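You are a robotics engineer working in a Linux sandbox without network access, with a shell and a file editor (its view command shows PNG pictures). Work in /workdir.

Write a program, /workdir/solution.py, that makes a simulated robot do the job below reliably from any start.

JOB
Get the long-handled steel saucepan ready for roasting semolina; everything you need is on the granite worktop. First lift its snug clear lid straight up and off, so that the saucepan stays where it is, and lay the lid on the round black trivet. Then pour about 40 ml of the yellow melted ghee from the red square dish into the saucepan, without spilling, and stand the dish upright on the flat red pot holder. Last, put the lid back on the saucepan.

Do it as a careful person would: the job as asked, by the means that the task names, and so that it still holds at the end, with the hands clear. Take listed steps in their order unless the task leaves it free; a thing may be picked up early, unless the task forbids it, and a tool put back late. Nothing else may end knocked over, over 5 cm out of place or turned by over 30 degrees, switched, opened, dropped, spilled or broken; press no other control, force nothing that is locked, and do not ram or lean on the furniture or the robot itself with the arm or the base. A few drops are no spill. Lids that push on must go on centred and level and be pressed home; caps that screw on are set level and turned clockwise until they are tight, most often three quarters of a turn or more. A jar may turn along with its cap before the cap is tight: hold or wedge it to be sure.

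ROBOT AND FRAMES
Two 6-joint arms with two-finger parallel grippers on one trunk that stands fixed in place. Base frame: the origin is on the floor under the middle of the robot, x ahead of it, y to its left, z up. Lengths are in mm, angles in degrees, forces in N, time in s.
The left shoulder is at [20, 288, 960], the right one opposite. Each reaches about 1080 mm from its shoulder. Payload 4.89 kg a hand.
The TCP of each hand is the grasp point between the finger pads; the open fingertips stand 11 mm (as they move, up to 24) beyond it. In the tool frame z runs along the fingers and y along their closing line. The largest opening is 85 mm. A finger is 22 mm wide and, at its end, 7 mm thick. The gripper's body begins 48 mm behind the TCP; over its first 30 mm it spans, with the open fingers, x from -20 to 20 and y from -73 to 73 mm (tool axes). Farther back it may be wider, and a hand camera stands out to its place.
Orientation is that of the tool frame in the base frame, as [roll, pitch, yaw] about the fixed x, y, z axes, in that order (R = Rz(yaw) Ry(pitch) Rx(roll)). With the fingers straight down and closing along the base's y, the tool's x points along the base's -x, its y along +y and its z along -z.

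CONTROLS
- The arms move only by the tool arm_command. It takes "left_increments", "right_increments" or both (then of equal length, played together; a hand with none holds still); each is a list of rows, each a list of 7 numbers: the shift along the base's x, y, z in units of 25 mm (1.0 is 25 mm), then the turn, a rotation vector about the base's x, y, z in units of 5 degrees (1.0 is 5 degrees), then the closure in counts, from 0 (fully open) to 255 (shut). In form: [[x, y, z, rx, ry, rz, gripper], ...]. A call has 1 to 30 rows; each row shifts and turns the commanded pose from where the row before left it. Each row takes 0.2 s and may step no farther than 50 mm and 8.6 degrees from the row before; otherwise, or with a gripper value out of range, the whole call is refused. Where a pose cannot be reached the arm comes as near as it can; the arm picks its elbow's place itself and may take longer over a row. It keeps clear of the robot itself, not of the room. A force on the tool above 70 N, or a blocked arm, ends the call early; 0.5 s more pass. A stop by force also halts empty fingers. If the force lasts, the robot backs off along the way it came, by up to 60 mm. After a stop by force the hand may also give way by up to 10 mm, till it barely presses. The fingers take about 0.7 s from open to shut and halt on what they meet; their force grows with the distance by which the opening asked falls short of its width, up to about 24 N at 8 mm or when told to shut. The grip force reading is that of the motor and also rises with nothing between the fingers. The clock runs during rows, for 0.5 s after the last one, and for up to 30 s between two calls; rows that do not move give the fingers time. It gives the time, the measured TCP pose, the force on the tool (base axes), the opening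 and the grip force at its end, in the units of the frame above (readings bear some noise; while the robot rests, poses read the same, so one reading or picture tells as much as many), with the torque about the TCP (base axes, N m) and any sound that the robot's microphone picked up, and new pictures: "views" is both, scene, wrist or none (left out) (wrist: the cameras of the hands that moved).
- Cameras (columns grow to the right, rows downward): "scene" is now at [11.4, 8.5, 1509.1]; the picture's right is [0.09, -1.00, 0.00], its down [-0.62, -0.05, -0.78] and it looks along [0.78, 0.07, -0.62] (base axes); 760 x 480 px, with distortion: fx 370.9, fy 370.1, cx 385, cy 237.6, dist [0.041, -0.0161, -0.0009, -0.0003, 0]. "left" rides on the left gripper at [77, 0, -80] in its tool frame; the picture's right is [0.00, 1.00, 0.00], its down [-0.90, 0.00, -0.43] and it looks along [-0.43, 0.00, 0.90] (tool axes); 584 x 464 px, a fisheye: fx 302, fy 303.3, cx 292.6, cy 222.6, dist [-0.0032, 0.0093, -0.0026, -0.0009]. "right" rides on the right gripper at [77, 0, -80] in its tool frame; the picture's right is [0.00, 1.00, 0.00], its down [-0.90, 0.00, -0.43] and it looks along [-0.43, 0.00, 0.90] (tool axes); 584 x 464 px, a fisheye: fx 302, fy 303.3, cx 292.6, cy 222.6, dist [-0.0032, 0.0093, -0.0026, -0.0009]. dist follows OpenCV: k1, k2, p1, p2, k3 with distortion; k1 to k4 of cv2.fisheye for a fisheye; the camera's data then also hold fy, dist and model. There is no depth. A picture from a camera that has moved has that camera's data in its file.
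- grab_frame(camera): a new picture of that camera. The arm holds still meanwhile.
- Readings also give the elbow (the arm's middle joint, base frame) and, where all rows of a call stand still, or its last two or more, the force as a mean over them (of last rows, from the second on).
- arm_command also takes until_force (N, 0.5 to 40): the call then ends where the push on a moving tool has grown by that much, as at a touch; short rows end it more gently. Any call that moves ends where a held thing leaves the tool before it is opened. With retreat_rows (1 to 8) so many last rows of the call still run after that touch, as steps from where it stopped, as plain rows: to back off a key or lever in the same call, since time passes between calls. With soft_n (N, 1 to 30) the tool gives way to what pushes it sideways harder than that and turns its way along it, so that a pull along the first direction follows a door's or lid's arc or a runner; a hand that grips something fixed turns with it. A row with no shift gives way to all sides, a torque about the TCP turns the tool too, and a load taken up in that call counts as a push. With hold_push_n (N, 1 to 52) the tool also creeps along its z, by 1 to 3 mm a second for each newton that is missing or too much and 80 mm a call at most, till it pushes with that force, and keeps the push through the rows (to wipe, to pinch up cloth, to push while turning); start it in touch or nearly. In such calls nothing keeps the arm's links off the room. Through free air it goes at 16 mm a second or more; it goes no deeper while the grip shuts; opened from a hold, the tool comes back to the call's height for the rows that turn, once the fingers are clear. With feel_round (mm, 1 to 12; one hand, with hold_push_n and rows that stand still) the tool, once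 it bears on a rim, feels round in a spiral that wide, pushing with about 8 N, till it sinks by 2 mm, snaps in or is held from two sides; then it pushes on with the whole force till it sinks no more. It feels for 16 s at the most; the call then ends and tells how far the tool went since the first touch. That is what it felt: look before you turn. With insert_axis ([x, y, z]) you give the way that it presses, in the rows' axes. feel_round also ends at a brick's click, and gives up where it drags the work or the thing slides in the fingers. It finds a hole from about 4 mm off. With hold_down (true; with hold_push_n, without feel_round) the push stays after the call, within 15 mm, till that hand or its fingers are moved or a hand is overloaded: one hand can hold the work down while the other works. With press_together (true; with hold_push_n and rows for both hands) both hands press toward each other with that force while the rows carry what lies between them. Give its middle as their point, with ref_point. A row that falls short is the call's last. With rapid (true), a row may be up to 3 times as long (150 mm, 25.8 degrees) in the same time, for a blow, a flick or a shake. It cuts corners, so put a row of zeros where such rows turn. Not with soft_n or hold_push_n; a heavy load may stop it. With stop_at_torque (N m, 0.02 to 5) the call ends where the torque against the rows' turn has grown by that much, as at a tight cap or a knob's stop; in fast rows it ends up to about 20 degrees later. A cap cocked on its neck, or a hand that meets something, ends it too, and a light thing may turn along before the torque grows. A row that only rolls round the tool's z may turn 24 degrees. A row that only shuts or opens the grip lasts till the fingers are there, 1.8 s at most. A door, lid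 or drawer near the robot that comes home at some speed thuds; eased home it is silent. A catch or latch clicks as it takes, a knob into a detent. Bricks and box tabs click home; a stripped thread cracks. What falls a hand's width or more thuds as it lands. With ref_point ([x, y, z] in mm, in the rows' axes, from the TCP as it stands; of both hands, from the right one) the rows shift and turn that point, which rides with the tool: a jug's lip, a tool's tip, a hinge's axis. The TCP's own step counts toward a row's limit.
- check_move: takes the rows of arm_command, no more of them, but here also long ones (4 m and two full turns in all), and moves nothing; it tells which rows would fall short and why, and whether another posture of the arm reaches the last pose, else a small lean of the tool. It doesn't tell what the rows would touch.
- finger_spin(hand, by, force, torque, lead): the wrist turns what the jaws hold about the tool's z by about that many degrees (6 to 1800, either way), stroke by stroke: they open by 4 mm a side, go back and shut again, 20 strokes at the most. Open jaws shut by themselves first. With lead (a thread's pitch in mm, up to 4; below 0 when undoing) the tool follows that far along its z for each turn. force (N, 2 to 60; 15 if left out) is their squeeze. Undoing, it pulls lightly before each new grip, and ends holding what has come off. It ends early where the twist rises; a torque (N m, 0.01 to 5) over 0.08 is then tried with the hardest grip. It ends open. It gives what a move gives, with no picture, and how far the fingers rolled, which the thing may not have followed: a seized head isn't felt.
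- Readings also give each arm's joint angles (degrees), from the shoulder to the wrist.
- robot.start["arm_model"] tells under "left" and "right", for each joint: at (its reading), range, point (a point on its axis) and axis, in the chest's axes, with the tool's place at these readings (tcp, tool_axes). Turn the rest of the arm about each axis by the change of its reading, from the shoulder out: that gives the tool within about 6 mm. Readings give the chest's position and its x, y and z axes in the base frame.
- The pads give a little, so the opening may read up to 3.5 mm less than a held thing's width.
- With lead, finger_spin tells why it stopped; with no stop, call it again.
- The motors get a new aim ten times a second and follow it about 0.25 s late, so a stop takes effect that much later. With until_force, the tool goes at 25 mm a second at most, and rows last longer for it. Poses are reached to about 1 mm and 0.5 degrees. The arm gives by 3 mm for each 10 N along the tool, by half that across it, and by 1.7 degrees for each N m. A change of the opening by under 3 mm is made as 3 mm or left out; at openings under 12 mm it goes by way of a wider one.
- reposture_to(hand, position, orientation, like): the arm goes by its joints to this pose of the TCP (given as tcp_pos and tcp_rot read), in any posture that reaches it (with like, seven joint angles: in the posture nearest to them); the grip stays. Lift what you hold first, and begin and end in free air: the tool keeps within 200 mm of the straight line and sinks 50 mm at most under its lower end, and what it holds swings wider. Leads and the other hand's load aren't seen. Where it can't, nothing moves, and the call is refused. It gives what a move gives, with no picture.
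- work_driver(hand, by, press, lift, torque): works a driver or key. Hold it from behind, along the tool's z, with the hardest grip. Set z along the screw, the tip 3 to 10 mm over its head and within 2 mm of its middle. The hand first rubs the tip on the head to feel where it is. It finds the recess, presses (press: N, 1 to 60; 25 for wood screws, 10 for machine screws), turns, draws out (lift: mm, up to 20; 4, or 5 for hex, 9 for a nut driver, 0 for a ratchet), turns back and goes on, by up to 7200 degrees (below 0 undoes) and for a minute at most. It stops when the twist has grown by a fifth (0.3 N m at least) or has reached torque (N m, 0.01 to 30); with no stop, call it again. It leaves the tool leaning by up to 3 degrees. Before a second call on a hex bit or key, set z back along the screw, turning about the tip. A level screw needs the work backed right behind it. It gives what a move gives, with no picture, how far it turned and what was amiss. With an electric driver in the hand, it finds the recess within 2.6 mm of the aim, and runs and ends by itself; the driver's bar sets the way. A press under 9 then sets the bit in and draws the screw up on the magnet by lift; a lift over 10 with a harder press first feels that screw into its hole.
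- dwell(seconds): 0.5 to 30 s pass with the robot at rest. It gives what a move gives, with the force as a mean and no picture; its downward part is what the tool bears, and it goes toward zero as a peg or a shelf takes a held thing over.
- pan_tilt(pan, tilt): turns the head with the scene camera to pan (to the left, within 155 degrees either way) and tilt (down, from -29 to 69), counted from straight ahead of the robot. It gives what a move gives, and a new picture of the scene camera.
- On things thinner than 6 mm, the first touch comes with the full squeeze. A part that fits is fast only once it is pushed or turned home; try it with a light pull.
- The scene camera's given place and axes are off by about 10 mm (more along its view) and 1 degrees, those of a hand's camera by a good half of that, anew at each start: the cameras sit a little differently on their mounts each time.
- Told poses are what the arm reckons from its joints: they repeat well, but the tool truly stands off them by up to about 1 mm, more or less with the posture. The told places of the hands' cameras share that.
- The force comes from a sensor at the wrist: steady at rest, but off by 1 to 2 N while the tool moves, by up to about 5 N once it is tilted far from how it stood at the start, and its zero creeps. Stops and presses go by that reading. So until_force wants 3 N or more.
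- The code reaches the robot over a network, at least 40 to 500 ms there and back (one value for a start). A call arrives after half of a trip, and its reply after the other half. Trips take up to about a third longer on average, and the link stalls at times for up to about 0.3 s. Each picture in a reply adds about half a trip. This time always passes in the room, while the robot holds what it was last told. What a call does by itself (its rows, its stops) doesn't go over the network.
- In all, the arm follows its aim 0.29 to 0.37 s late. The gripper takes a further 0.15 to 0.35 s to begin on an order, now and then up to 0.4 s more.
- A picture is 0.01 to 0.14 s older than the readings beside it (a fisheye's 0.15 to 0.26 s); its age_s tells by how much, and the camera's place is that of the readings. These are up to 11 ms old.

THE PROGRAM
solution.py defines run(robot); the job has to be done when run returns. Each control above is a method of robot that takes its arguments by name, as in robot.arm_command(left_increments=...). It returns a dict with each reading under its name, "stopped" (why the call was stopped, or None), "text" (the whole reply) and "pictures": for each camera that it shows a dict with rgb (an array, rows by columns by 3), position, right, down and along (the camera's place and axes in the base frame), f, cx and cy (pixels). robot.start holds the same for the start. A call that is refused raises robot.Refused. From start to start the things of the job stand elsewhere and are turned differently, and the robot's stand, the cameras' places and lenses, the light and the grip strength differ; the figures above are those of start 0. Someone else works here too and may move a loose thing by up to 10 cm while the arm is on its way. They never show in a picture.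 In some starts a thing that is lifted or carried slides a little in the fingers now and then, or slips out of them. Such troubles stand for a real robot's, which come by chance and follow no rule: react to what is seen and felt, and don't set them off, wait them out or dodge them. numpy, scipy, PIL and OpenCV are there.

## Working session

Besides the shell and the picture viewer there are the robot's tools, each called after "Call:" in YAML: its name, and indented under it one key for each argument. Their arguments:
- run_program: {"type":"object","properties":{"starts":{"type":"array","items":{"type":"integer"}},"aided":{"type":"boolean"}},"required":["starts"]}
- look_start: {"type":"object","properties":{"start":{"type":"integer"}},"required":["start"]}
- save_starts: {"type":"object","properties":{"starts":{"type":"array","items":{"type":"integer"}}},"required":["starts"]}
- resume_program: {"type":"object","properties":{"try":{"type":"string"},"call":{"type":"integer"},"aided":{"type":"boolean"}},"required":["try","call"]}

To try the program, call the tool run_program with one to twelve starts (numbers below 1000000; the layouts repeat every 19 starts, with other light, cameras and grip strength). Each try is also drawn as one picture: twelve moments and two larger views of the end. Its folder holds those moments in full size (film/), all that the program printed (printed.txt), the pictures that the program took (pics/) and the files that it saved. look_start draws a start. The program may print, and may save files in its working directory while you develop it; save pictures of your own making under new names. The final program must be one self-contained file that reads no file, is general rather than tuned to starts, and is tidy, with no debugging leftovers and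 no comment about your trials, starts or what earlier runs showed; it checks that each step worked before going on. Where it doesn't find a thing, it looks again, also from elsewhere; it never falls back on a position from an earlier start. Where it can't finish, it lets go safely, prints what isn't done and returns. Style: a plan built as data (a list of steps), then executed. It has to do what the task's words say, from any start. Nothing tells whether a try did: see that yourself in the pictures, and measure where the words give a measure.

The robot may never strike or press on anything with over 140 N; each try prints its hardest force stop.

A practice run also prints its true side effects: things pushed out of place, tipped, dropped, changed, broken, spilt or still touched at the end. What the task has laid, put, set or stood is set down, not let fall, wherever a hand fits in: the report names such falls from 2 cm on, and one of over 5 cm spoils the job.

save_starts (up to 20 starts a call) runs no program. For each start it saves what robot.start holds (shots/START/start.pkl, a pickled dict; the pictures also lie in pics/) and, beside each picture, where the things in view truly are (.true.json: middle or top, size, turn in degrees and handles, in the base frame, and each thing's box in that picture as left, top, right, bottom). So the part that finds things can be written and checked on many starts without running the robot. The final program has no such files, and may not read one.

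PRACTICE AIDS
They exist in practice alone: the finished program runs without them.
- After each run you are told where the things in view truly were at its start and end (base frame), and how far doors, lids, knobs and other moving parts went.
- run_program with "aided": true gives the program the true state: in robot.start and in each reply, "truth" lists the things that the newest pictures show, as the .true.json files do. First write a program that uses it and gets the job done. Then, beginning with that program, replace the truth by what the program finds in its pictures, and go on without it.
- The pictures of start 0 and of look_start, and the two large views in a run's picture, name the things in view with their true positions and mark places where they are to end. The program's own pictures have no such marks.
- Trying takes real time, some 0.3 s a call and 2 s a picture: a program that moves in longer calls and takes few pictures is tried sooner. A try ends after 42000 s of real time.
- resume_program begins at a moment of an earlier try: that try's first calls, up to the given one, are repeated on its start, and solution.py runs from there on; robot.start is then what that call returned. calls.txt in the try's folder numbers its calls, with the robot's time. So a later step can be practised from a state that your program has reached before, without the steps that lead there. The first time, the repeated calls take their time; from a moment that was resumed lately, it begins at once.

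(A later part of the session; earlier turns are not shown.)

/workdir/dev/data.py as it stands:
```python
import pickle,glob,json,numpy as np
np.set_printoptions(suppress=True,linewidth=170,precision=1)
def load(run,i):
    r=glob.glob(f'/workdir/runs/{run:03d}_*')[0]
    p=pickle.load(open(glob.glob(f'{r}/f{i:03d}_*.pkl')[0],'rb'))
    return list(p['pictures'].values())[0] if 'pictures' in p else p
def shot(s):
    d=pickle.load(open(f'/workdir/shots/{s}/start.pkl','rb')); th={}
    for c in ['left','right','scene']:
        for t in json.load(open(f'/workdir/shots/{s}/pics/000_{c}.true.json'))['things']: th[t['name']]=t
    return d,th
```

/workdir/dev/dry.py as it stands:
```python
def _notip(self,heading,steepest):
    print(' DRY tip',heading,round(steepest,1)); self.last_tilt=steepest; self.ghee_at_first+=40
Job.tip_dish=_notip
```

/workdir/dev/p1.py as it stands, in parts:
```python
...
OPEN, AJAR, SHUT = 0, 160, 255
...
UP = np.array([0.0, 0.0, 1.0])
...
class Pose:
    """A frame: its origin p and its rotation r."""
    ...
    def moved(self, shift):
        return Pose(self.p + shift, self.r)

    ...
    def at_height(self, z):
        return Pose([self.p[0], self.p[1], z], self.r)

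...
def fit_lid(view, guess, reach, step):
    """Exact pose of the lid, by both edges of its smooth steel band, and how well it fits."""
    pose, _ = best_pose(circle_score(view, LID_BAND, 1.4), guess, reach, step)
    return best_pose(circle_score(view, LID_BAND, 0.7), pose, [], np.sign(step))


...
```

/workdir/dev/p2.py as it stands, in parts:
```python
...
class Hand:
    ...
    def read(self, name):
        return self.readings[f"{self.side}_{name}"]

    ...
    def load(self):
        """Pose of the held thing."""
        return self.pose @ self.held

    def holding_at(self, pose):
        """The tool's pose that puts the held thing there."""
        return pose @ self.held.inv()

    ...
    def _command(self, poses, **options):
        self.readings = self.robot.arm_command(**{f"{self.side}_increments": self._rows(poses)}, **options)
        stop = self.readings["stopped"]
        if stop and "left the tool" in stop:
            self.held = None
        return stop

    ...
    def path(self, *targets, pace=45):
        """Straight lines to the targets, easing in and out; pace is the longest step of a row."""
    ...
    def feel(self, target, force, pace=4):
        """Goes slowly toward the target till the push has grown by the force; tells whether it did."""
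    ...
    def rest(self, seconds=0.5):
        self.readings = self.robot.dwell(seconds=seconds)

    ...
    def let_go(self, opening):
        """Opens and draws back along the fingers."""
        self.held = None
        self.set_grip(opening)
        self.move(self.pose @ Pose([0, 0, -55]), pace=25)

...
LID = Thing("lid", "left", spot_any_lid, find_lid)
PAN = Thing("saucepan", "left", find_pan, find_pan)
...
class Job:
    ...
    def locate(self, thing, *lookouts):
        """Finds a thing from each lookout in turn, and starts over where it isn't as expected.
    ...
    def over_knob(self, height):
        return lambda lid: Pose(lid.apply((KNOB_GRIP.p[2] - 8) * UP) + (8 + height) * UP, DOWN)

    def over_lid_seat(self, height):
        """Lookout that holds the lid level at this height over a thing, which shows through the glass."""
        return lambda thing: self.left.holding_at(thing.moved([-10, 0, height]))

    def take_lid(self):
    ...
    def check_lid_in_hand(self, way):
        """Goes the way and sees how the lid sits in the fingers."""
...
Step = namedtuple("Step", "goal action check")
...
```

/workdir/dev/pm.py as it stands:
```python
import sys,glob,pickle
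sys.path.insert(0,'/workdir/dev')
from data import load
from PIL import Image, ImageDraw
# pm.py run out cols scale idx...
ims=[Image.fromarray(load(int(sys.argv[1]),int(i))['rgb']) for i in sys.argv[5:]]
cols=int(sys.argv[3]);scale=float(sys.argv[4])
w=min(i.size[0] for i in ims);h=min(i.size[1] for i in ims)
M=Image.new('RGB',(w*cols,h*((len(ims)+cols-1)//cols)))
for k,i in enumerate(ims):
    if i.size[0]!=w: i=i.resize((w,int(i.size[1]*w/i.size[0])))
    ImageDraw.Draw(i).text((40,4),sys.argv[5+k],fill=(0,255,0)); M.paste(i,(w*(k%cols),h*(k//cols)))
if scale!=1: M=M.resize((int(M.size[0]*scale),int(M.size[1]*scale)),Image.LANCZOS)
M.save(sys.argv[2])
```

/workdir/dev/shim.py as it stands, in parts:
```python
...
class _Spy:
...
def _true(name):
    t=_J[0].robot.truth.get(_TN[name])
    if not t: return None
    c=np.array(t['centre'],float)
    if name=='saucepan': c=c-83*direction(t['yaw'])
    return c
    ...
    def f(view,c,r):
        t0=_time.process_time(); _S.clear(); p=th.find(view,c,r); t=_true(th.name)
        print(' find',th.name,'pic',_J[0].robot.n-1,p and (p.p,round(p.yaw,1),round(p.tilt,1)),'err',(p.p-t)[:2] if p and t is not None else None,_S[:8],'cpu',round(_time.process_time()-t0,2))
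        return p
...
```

```bash
cd /workdir; sed -n 14,85p runs/008_start0/printed.txt | cut -c1-200; python3 dev/pm.py 8 v.png 4 0.68 15 16 17 19 21 22 23 24 26 27 28 32 33 34 35
```

```text
    47.8 r 8 [480.0, -519.8, 1200.0] [179.8, 0.1, -179.9] F [0.0, 0.5, -0.9] w 85.1  
 mounts [7.12, 1.85, -0.58, 0.09, 0.81, 0.18] [2.2, -0.42, 12.23, -0.62, 0.05, -0.37]
STEP lay the lid on the trivet 47.8
    53.1 l 15 [659.3, 103.4, 1154.8] [179.9, -0.1, -180.0] F [0.2, 1.8, -0.9] w 85.1  
 find lid pic 12 (array([649.7,  99.7, 997. ]), 0.0, 0.0) err [-0.3 -0.3] [1.4, 0.71, 0.65, 0.74, 0.67] cpu 0.29
    55.0 l 3 [650.0, 99.5, 1154.7] [179.9, -0.1, -180.0] F [0.5, -0.1, 0.0] w 85.1  
 find lid pic 13 (array([649.2,  99.6, 997. ]), 0.0, 0.0) err [-0.8 -0.4] [1.42, 0.72, 0.66, 0.75, 0.68] cpu 0.27
    57.4 l 6 [648.5, 99.4, 1070.7] [179.9, -0.1, -180.0] F [0.6, 0.5, 0.1] w 85.1  
 find lid pic 14 (array([649.7,  99.6, 997. ]), 0.0, 0.0) err [-0.3 -0.4] [1.27, 0.77, 0.73, 0.77, 0.74] cpu 0.28
    58.9 l 1 [649.7, 100.0, 1064.6] [-179.6, 0.3, 180.0] F [0.3, 0.8, -0.3] w 85.1  
    60.7 l 5 [649.9, 99.4, 1045.6] [179.8, -0.3, -180.0] F [-0.2, 0.7, 0.1] w 85.1 8 
    63.8 l 1 [649.9, 99.4, 1045.8] [179.7, -0.3, -180.0] F [0.3, -0.1, 0.2] w 40.8  
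    66.5 l 9 [649.7, 99.4, 1060.7] [-179.7, 0.2, 180.0] F [0.4, 0.4, -3.3] w 40.8  
    69.1 l 3 [650.0, 99.2, 1082.2] [179.8, 0.1, 180.0] F [0.9, 0.7, -2.7] w 40.8  
 held left pic 15 [ 0.2 -0.5 -0.8] [ 0.2 -0.3  0. ] tilt 0.5
    73.4 l 15 [573.9, 549.6, 1096.3] [-179.9, -0.2, -179.6] F [0.4, 0.1, -2.7] w 40.8  
 find trivet pic 16 (array([585.1, 546.7, 918. ]), 0.0, 0.0) err [3.1 1.7] [0.7] cpu 0.07
    75.3 l 4 [575.2, 547.7, 1036.7] [-179.8, -0.5, 179.9] F [0.2, 0.8, -3.2] w 40.8  
 find trivet pic 17 (array([587.3, 544. , 918. ]), 0.0, 0.0) err [ 5.3 -1. ] [0.59] cpu 0.07
    76.9 l 3 [587.7, 544.4, 996.9] [-179.7, -0.3, 179.9] F [0.0, 0.4, -2.0] w 40.8  
 held left pic 18 [ 0.5 -0.5 -0.6] [ 0.  -0.3  0.1] tilt 0.3
    78.5 l 1 [586.5, 544.5, 992.4] [179.8, -0.3, 179.9] F [0.5, 1.3, -3.0] w 40.8  
    80.4 l 6 [587.0, 544.6, 978.1] [-179.8, -0.3, 179.9] F [0.2, 0.9, -2.3] w 40.8 4 stopped in row 6 (left hand): the force on the tool changed by as much as w
    82.2 l 1 [587.1, 544.7, 978.1] [180.0, -0.3, 179.9] F [-0.3, 0.3, -0.2] w 85.1  
    84.1 l 5 [586.8, 544.8, 1033.3] [180.0, -0.2, 179.9] F [1.0, 0.3, -0.5] w 85.1  
    85.6 l 3 [588.0, 543.7, 1046.7] [180.0, -0.3, 179.9] F [0.7, 0.6, -0.6] w 85.1  
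 find lid pic 19 (array([586.6, 544.6, 929. ]), 0.0, 0.0) err [-0.4 -0.4] [1.06, 0.8, 0.74, 0.81, 0.75] cpu 0.26
 handle -90.0 -90.0
STEP pour 40 ml of ghee into the saucepan 85.6
    88.4 r 8 [560.2, -464.7, 1088.0] [169.0, -0.1, 161.3] F [0.0, 0.1, -0.5] w 32.0  
 find dish pic 20 (array([ 577.5, -387.1,  949.4]), -22.9, 0.1) err [ 0.5 -0.1] [0.99, 0.19, 0.28] cpu 0.21
    91.0 r 7 [553.1, -443.1, 994.4] [168.8, 0.1, 157.3] F [-0.7, 0.1, -0.6] w 32.0  
 find dish pic 21 (array([ 577.5, -386.8,  949.2]), -23.1, 0.2) err [0.5 0.2] [0.87, 0.14, 0.26] cpu 0.21
    92.3 r 1 [555.6, -440.2, 980.7] [169.1, -0.3, 156.8] F [-0.6, -0.3, -0.3] w 32.0  
    95.0 r 9 [557.2, -434.8, 948.7] [169.3, 0.3, 156.8] F [-0.8, 0.2, -0.6] w 32.0 6 
    96.7 r 1 [557.1, -435.0, 948.7] [169.5, 0.3, 156.8] F [-0.5, 0.0, -0.4] w 4.0  
    99.1 r 8 [557.0, -434.8, 959.3] [168.9, -0.3, 156.8] F [-0.4, -0.3, -4.3] w 4.0  
 held right pic 22 [-0.3  1.9  0.5] [ 0.4 -0.3 -0.1] tilt 0.5
    101.8 r 8 [557.3, -434.7, 1081.7] [168.9, -0.3, 156.8] F [-0.9, 0.0, -4.3] w 4.0  
    105.6 l 14 [551.3, 400.1, 1273.8] [-179.8, 35.3, 108.0] F [1.9, 0.3, 2.1] w 85.1  
    109.4 r 14 [667.4, 13.6, 1070.2] [169.2, -0.1, 172.0] F [-0.8, -0.1, -3.6] w 4.0  
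    110.9 l 3 [551.6, 401.6, 1273.6] [-179.9, 35.0, 108.0] F [1.5, 0.1, 1.8] w 85.1  
 find saucepan pic 23 (array([649.3, 103.1, 995. ]), 0.0, 0.0) err [-0.7  3.1] [0.34, 0.31] cpu 0.22
    112.5 r 2 [667.4, 13.3, 1070.3] [169.3, -0.1, 172.0] F [-1.0, 0.2, -3.6] w 4.0  
 held right pic 24 [0.5 0.5 0.8] [1.  0.2 0.1] tilt 0.8
 GHEE 79.7 first None tilt None
 DRY tip -8 55.2
    113.9 r 2 [667.4, 13.3, 1070.3] [169.3, -0.1, 172.0] F [-1.0, 0.3, -3.3] w 4.0  
 held right pic 25 [0.5 0.5 0.7] [1.  0.2 0.1] tilt 0.8
 GHEE 79.7 first 119.74244892804016 tilt 55.22360413031271
STEP stand the dish on the pot holder 113.9
    118.4 r 17 [827.1, -461.5, 1086.9] [169.8, 0.4, -180.0] F [-0.7, 0.6, -4.1] w 4.0  
 find pot holder pic 26 (array([ 787.9, -475.6,  912. ]), -2.0, 0.0) err [-4.1 -6.6] [0.49, 0.29] cpu 0.05
    121.6 r 11 [786.9, -528.0, 979.4] [170.1, -0.1, -180.0] F [-0.4, -0.3, -3.2] w 4.0  
 held right pic 27 [0.2 0.7 0.9] [ 0.7  0.  -0. ] tilt 0.4
    122.9 r 1 [788.0, -528.0, 974.1] [169.9, -0.1, -180.0] F [-1.1, -0.2, -3.4] w 4.0  
    125.0 r 8 [788.4, -528.2, 958.8] [169.5, 0.5, 180.0] F [-0.9, 0.1, -1.5] w 4.0 4 stopped in row 7 (right hand): the force on the tool changed by as much as 
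    126.5 r 1 [787.8, -527.4, 958.3] [169.9, 0.1, 180.0] F [-0.3, 0.0, -1.4] w 32.0  
    128.3 r 5 [787.8, -537.8, 1012.6] [169.9, 0.1, 180.0] F [-0.4, 0.3, -1.6] w 32.0  
    130.4 r 6 [788.2, -552.8, 1091.6] [169.1, 0.1, -180.0] F [-0.1, -0.1, -1.6] w 32.0  
 find dish pic 28 (array([ 788.1, -476.3,  959.7]), 0.5, 1.0) err [ 0.1 -0.3] [1.0, 0.21, 0.3] cpu 0.21
STEP put the lid back on the saucepan 130.4
    134.6 l 15 [586.9, 544.8, 1086.3] [180.0, 0.2, -179.9] F [0.1, 0.9, 0.8] w 85.1  
 find lid pic 29 (array([586.5, 544.7, 929. ]), 0.0, 0.0) err [-0.5 -0.3] [1.05, 0.78, 0.72, 0.8, 0.72] cpu 0.24
    137.0 l 6 [586.1, 544.7, 1002.4] [-179.9, 0.0, -179.9] F [0.8, 0.1, 0.8] w 85.1  
 find lid pic 30 (array([586.7, 544.9, 929. ]), 0.0, 0.0) err [-0.3 -0.1] [0.97, 0.77, 0.74, 0.78, 0.75] cpu 0.26
    138.5 l 1 [587.3, 544.8, 997.4] [-179.9, 0.0, -179.9] F [0.0, 0.8, 0.4] w 85.1  
    140.5 l 6 [586.0, 544.7, 976.8] [-179.9, 0.0, 179.6] F [0.4, 1.0, 0.5] w 85.1 8 
    144.2 l 1 [586.0, 544.7, 976.8] [179.9, 0.0, 179.6] F [0.1, 0.1, 0.6] w 40.8  
    146.9 l 9 [586.6, 544.9, 992.6] [179.9, 0.0, -179.9] F [0.4, -0.1, -3.3] w 40.8  
    150.2 l 6 [586.8, 544.8, 1082.3] [179.9, 0.0, -179.9] F [0.9, 0.1, -3.1] w 40.8  
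 held left pic 31 [0.5 0.2 0.3] [-0.3  0.1 -0.1] tilt 0.2
```

View /workdir/v.png

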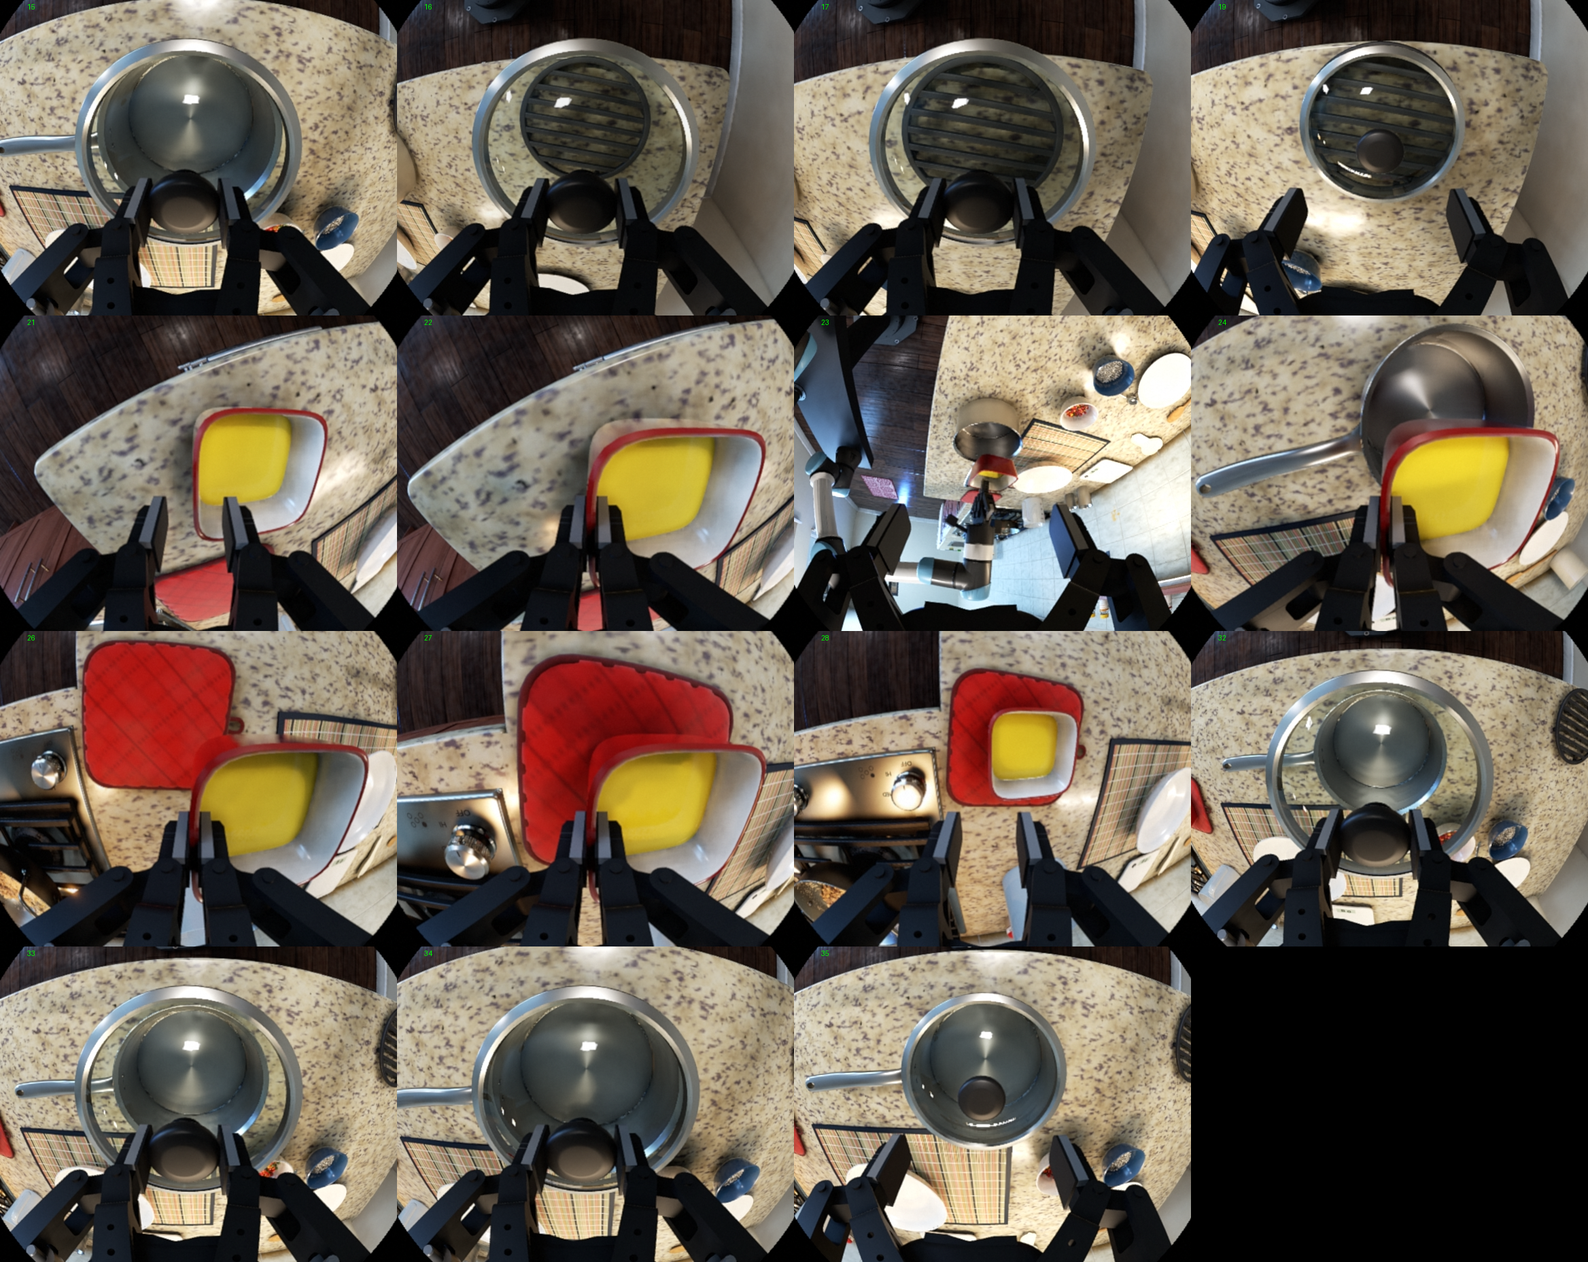

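```bash
cd /workdir; cat > dev/x1.py <<'E'
def _exp(self):
    h=self.left
    self.locate(LID,self.over_knob(110)); 
    for off in [(0,0),(2,0),(0,3),(-4,0),(0,-6),(9,0)]:
        print('OFFSET',off)
        self.take_lid()
        pan=self.places[PAN]=Pose(np.append(_true('saucepan')[:2]+[-.5,-.4],995))
        self.locate(PAN, self.over_lid_seat(150), self.over_lid_seat(120), self.over_lid_seat(90))
        seat=pan.at_height(997).moved([*off,0])
        self.check_lid_in_hand(h.path(h.holding_at(seat.moved(19*UP))))
        h.feel(h.holding_at(seat.moved(-8*UP)),5); h.rest(); print('  touch',h.load.p,h.read('mean force'),h.read('torque'))
        h.feel(h.holding_at(seat.moved(-8*UP)),12); h.rest(); print('  touch2',h.load.p,h.read('mean force'),h.read('torque'))
        h._command([h.pose]*8,hold_push_n=18); print('  push',h.load.p,h.read('wrist_force'),h.read('torque'),h.readings['text'][:400])
        h.let_go(OPEN)
        v=self.locate(LID,self.over_knob(50)); f=fit_lid(v,self.places[LID],[],[1]*5)[0]
        print('  RESULT',f.p,f.r.as_rotvec(degrees=True),{k:(t['centre'],t['tilt'],t.get('foot_top_z')) for k,t in self.robot.truth.items() if 'saucepan' in k})
PLAN=PLAN[:2]+[Step('exp',_exp,None)]
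ATTEMPTS=1
E
cat dev/p1.py dev/p2.py dev/shim.py dev/dry.py dev/x1.py > solution.py; python3 -c "import solution"
```

```text
(no output)
```

Call:
run_program:
  starts: [23]
  aided: true

```text
start 23: the program ran to its end; ended at 123 s after 39 calls; force stops 0; side effects: none; picture: runs/009_start23/film.png
truly, at the start (base frame, mm): saucepan lid middle [650.0, 150.0, 1015.0], turned -90.0 degrees; trivet middle [590.0, 429.0, 909.0], turned 90.0 degrees; red square dish middle [612.0, -196.0, 926.0], turned 164.0 degrees; saucepan middle [650.0, 67.0, 949.0], turned -90.0 degrees; pot holder middle [592.0, -441.0, 906.0], turned -167.0 degrees
truly, at the end (base frame, mm): saucepan lid middle [647.0, 149.0, 1016.0], turned -90.0 degrees; trivet middle [590.0, 429.0, 909.0], turned 90.0 degrees; red square dish middle [612.0, -196.0, 926.0], turned 164.0 degrees; saucepan middle [649.0, 66.0, 949.0], turned -90.0 degrees; pot holder middle [592.0, -441.0, 906.0], turned -167.0 degrees
truly, parts that move: top baking unit drawer slides from 0 (shut) to 475 (open) mm: 0 at the start, 0 to 0 on the way, 0 at the end; simmer burner knob turns from 0 (shut) to 170 (open) degrees: 0 at the start, 0 to 0 on the way, 0 at the end
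041.7] [179.6, -0.3, -180.0] F [0.5, 0.1, -0.1] w 85.3 8 
    86.8 l 1 [653.9, 150.5, 1042.0] [179.7, -0.3, 180.0] F [0.4, 0.9, 0.0] w 40.8  
    89.7 l 9 [654.0, 151.5, 1057.6] [-179.8, -0.2, 179.9] F [0.1, 0.2, -4.2] w 40.8  
    92.8 l 3 [653.8, 151.4, 1082.2] [-179.8, 0.3, 179.9] F [-0.3, -0.3, -3.3] w 40.8  
 held left pic 15 [-2.   0.9  1.5] [-0.9  0.6  0.1] tilt 1.1
    95.9 l 7 [641.4, 148.4, 1191.5] [178.9, 0.5, 179.9] F [0.3, 0.5, -3.3] w 40.8  
 find saucepan pic 16 (array([650.2, 149.7, 995. ]), 0.0, 0.0) err [ 0.2 -0.3] [0.43, 0.5] cpu 0.22
    98.0 l 3 [641.4, 147.7, 1161.8] [178.9, 0.5, 179.9] F [-0.1, 0.5, -2.8] w 40.8  
 find saucepan pic 17 (array([649.7, 149.8, 995. ]), 0.0, 0.0) err [-0.3 -0.2] [0.42, 0.46] cpu 0.24
    100.2 l 3 [641.6, 147.7, 1131.1] [179.4, 0.5, 180.0] F [0.3, 0.0, -2.8] w 40.8  
 find saucepan pic 18 (array([649.9, 149.5, 995. ]), 0.0, 0.0) err [-0.1 -0.5] [0.38, 0.38] cpu 0.22
    102.8 l 6 [650.8, 148.4, 1062.6] [178.9, 0.5, 179.9] F [-0.1, 0.6, -3.2] w 40.8  
 held left pic 19 [-2.1  0.8  1.3] [-0.8  0.2  0.1] tilt 0.5
    105.9 l 7 [651.7, 148.6, 1044.6] [179.5, 0.6, -179.9] F [0.7, 0.9, -2.2] w 40.8 5 stopped in row 7 (left hand): the force on the tool changed by as much as w
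  touch [650.  149.5 998.1] [0.46, 0.74, -2.52] [0.02, -0.1, 0.0]
    109.1 l 3 [652.0, 149.0, 1043.2] [179.3, 0.3, 179.8] F [-0.2, 0.1, -3.3] w 40.8 12 stopped in row 3 (left hand): the force on the tool changed by as much as w
  touch2 [649.1 150.  997. ] [1.14, 1.0, -3.39] [0.03, -0.15, 0.04]
    113.2 l 8 [651.3, 148.6, 1042.4] [179.4, 0.0, 179.8] F [-2.5, 2.1, 15.2] w 40.8  
  push [649.2 149.8 995.7] [-2.5, 2.1, 15.2] [-0.3, 0.03, -0.06] time_s: 113.2
left_tcp_pos: [651.3, 148.6, 1042.4]
left_tcp_rot: [179.4, 0.0, 179.8]
left_wrist_force: [-2.5, 2.1, 15.2]
left_mean force: [-1.9, 2.2, 12.65]
left_torque: [-0.3, 0.03, -0.06]
left_width: 40.8
left_finger_force: 27.6
left_joint angles: [13.0, 21.0, 0.0, 79.6, 100.5, 90.6, 12.7]
left_elbow: [207.0, 379.0, 1357.0]
right_tcp_pos: [479.2, -520.0, 1200.0]
right_tcp_rot: [-180.0, 0.4, -179
    115.7 l 1 [651.3, 148.6, 1042.7] [179.5, 0.1, 179.8] F [-0.4, 0.2, -0.1] w 85.3  
    117.8 l 5 [651.3, 148.4, 1088.6] [179.0, 0.1, 179.8] F [0.3, 0.3, -0.6] w 85.3  
exp: the left hand stopped short: out of reach
    119.0 r 1 [479.8, -520.0, 1200.0] [180.0, -0.1, -179.9] F [-0.4, 0.4, -0.2] w 85.3  
    122.5 l 12 [479.7, 519.9, 1199.7] [-180.0, -0.1, -179.8] F [0.1, 0.2, -0.6] w 85.3  
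Not done: exp
```

```bash
cd /workdir; cat runs/009_start23/printed.txt | head -200; wc -l dev/p1.py dev/p2.py dev/shim.py
```

```text
STEP find the things on the worktop 0.0
    3.1 l 11 [480.1, 520.0, 1200.0] [-179.9, 0.0, 180.0] F [0.0, 0.4, -0.3] w 85.3  
    6.6 r 12 [480.0, -520.2, 1200.0] [179.9, 0.0, 179.9] F [-0.3, 0.2, -0.4] w 85.3  
STEP calibrate the hand cameras 13.9
    17.9 l 13 [647.3, 345.7, 1143.1] [179.9, -12.0, -115.0] F [-0.4, 0.6, 0.1] w 85.3  
    21.8 l 13 [604.3, 331.0, 1180.2] [-179.9, -0.1, 179.9] F [0.4, 0.0, -0.2] w 85.3  
    25.6 l 13 [647.2, 313.5, 1143.0] [-180.0, -12.0, 115.1] F [0.0, 0.2, -0.7] w 85.3  
    29.8 l 14 [560.3, 329.1, 1105.3] [179.9, 21.9, 180.0] F [-0.7, -0.3, 0.7] w 85.3  
    32.7 l 8 [480.0, 520.5, 1200.1] [-179.8, 0.4, 179.9] F [0.2, 0.4, 0.2] w 85.3  
    37.7 r 13 [647.6, -313.0, 1143.3] [-179.9, -12.1, -115.0] F [-0.3, -0.9, 0.5] w 85.3  
    41.6 r 13 [604.4, -330.1, 1180.2] [-180.0, -0.1, -179.8] F [0.0, -0.5, 0.2] w 85.3  
    45.5 r 13 [647.8, -345.9, 1143.4] [-179.9, -11.9, 114.9] F [-0.2, -0.3, 0.2] w 85.3  
    49.5 r 14 [560.4, -330.5, 1105.1] [-179.9, 21.9, -179.9] F [-0.5, -0.5, 0.1] w 85.3  
    52.4 r 8 [479.6, -519.7, 1199.9] [179.9, 0.4, -179.9] F [0.2, 0.1, 0.2] w 85.3  
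 mounts [-1.21, -0.64, -6.32, -0.24, 0.29, 0.63] [-2.9, 4.47, -9.61, 0.03, 0.35, -0.88]
STEP exp 52.4
    57.6 l 14 [654.9, 133.0, 1154.7] [179.6, -0.2, 180.0] F [0.3, 0.4, -1.0] w 85.3  
 find lid pic 12 (array([651.5, 149.6, 994.5]), 0.0, 0.4) err [ 1.5 -0.4] [1.4, 0.6, 0.56, 0.78, 0.73, 0.74, 0.78, 0.73] cpu 6.0
OFFSET (0, 0)
    65.2 l 3 [651.8, 150.3, 1152.3] [-179.8, -0.2, -180.0] F [0.2, 0.0, -0.7] w 85.3  
 find lid pic 13 (array([651.3, 149.9, 994.6]), 0.0, 0.7) err [ 1.3 -0.1] [1.44, 0.56, 0.53, 0.8, 0.74, 0.75, 0.8, 0.74] cpu 6.1
    73.6 l 6 [652.1, 149.9, 1067.6] [-179.9, 0.2, 180.0] F [0.0, 0.1, 0.5] w 85.3  
 find lid pic 14 (array([651.6, 150.4, 994.4]), -0.1, 3.7) err [1.6 0.4] [1.3, 0.48, 0.37, 0.67, 0.67, 0.6, 0.56, 0.29] cpu 6.02
    80.8 l 1 [654.1, 150.9, 1062.7] [-179.9, 0.2, 180.0] F [0.0, -0.1, -0.4] w 85.3  
    83.1 l 6 [654.1, 150.6, 1041.7] [179.6, -0.3, -180.0] F [0.5, 0.1, -0.1] w 85.3 8 
    86.8 l 1 [653.9, 150.5, 1042.0] [179.7, -0.3, 180.0] F [0.4, 0.9, 0.0] w 40.8  
    89.7 l 9 [654.0, 151.5, 1057.6] [-179.8, -0.2, 179.9] F [0.1, 0.2, -4.2] w 40.8  
    92.8 l 3 [653.8, 151.4, 1082.2] [-179.8, 0.3, 179.9] F [-0.3, -0.3, -3.3] w 40.8  
 held left pic 15 [-2.   0.9  1.5] [-0.9  0.6  0.1] tilt 1.1
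    95.9 l 7 [641.4, 148.4, 1191.5] [178.9, 0.5, 179.9] F [0.3, 0.5, -3.3] w 40.8  
 find saucepan pic 16 (array([650.2, 149.7, 995. ]), 0.0, 0.0) err [ 0.2 -0.3] [0.43, 0.5] cpu 0.22
    98.0 l 3 [641.4, 147.7, 1161.8] [178.9, 0.5, 179.9] F [-0.1, 0.5, -2.8] w 40.8  
 find saucepan pic 17 (array([649.7, 149.8, 995. ]), 0.0, 0.0) err [-0.3 -0.2] [0.42, 0.46] cpu 0.24
    100.2 l 3 [641.6, 147.7, 1131.1] [179.4, 0.5, 180.0] F [0.3, 0.0, -2.8] w 40.8  
 find saucepan pic 18 (array([649.9, 149.5, 995. ]), 0.0, 0.0) err [-0.1 -0.5] [0.38, 0.38] cpu 0.22
    102.8 l 6 [650.8, 148.4, 1062.6] [178.9, 0.5, 179.9] F [-0.1, 0.6, -3.2] w 40.8  
 held left pic 19 [-2.1  0.8  1.3] [-0.8  0.2  0.1] tilt 0.5
    105.9 l 7 [651.7, 148.6, 1044.6] [179.5, 0.6, -179.9] F [0.7, 0.9, -2.2] w 40.8 5 stopped in row 7 (left hand): the force on the tool changed by as much as w
  touch [650.  149.5 998.1] [0.46, 0.74, -2.52] [0.02, -0.1, 0.0]
    109.1 l 3 [652.0, 149.0, 1043.2] [179.3, 0.3, 179.8] F [-0.2, 0.1, -3.3] w 40.8 12 stopped in row 3 (left hand): the force on the tool changed by as much as w
  touch2 [649.1 150.  997. ] [1.14, 1.0, -3.39] [0.03, -0.15, 0.04]
    113.2 l 8 [651.3, 148.6, 1042.4] [179.4, 0.0, 179.8] F [-2.5, 2.1, 15.2] w 40.8  
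  push [649.2 149.8 995.7] [-2.5, 2.1, 15.2] [-0.3, 0.03, -0.06] time_s: 113.2
left_tcp_pos: [651.3, 148.6, 1042.4]
left_tcp_rot: [179.4, 0.0, 179.8]
left_wrist_force: [-2.5, 2.1, 15.2]
left_mean force: [-1.9, 2.2, 12.65]
left_torque: [-0.3, 0.03, -0.06]
left_width: 40.8
left_finger_force: 27.6
left_joint angles: [13.0, 21.0, 0.0, 79.6, 100.5, 90.6, 12.7]
left_elbow: [207.0, 379.0, 1357.0]
right_tcp_pos: [479.2, -520.0, 1200.0]
right_tcp_rot: [-180.0, 0.4, -179
    115.7 l 1 [651.3, 148.6, 1042.7] [179.5, 0.1, 179.8] F [-0.4, 0.2, -0.1] w 85.3  
    117.8 l 5 [651.3, 148.4, 1088.6] [179.0, 0.1, 179.8] F [0.3, 0.3, -0.6] w 85.3  
exp: the left hand stopped short: out of reach
    119.0 r 1 [479.8, -520.0, 1200.0] [180.0, -0.1, -179.9] F [-0.4, 0.4, -0.2] w 85.3  
    122.5 l 12 [479.7, 519.9, 1199.7] [-180.0, -0.1, -179.8] F [0.1, 0.2, -0.6] w 85.3  
Not done: exp
  491 dev/p1.py
  542 dev/p2.py
   70 dev/shim.py
 1103 total
```

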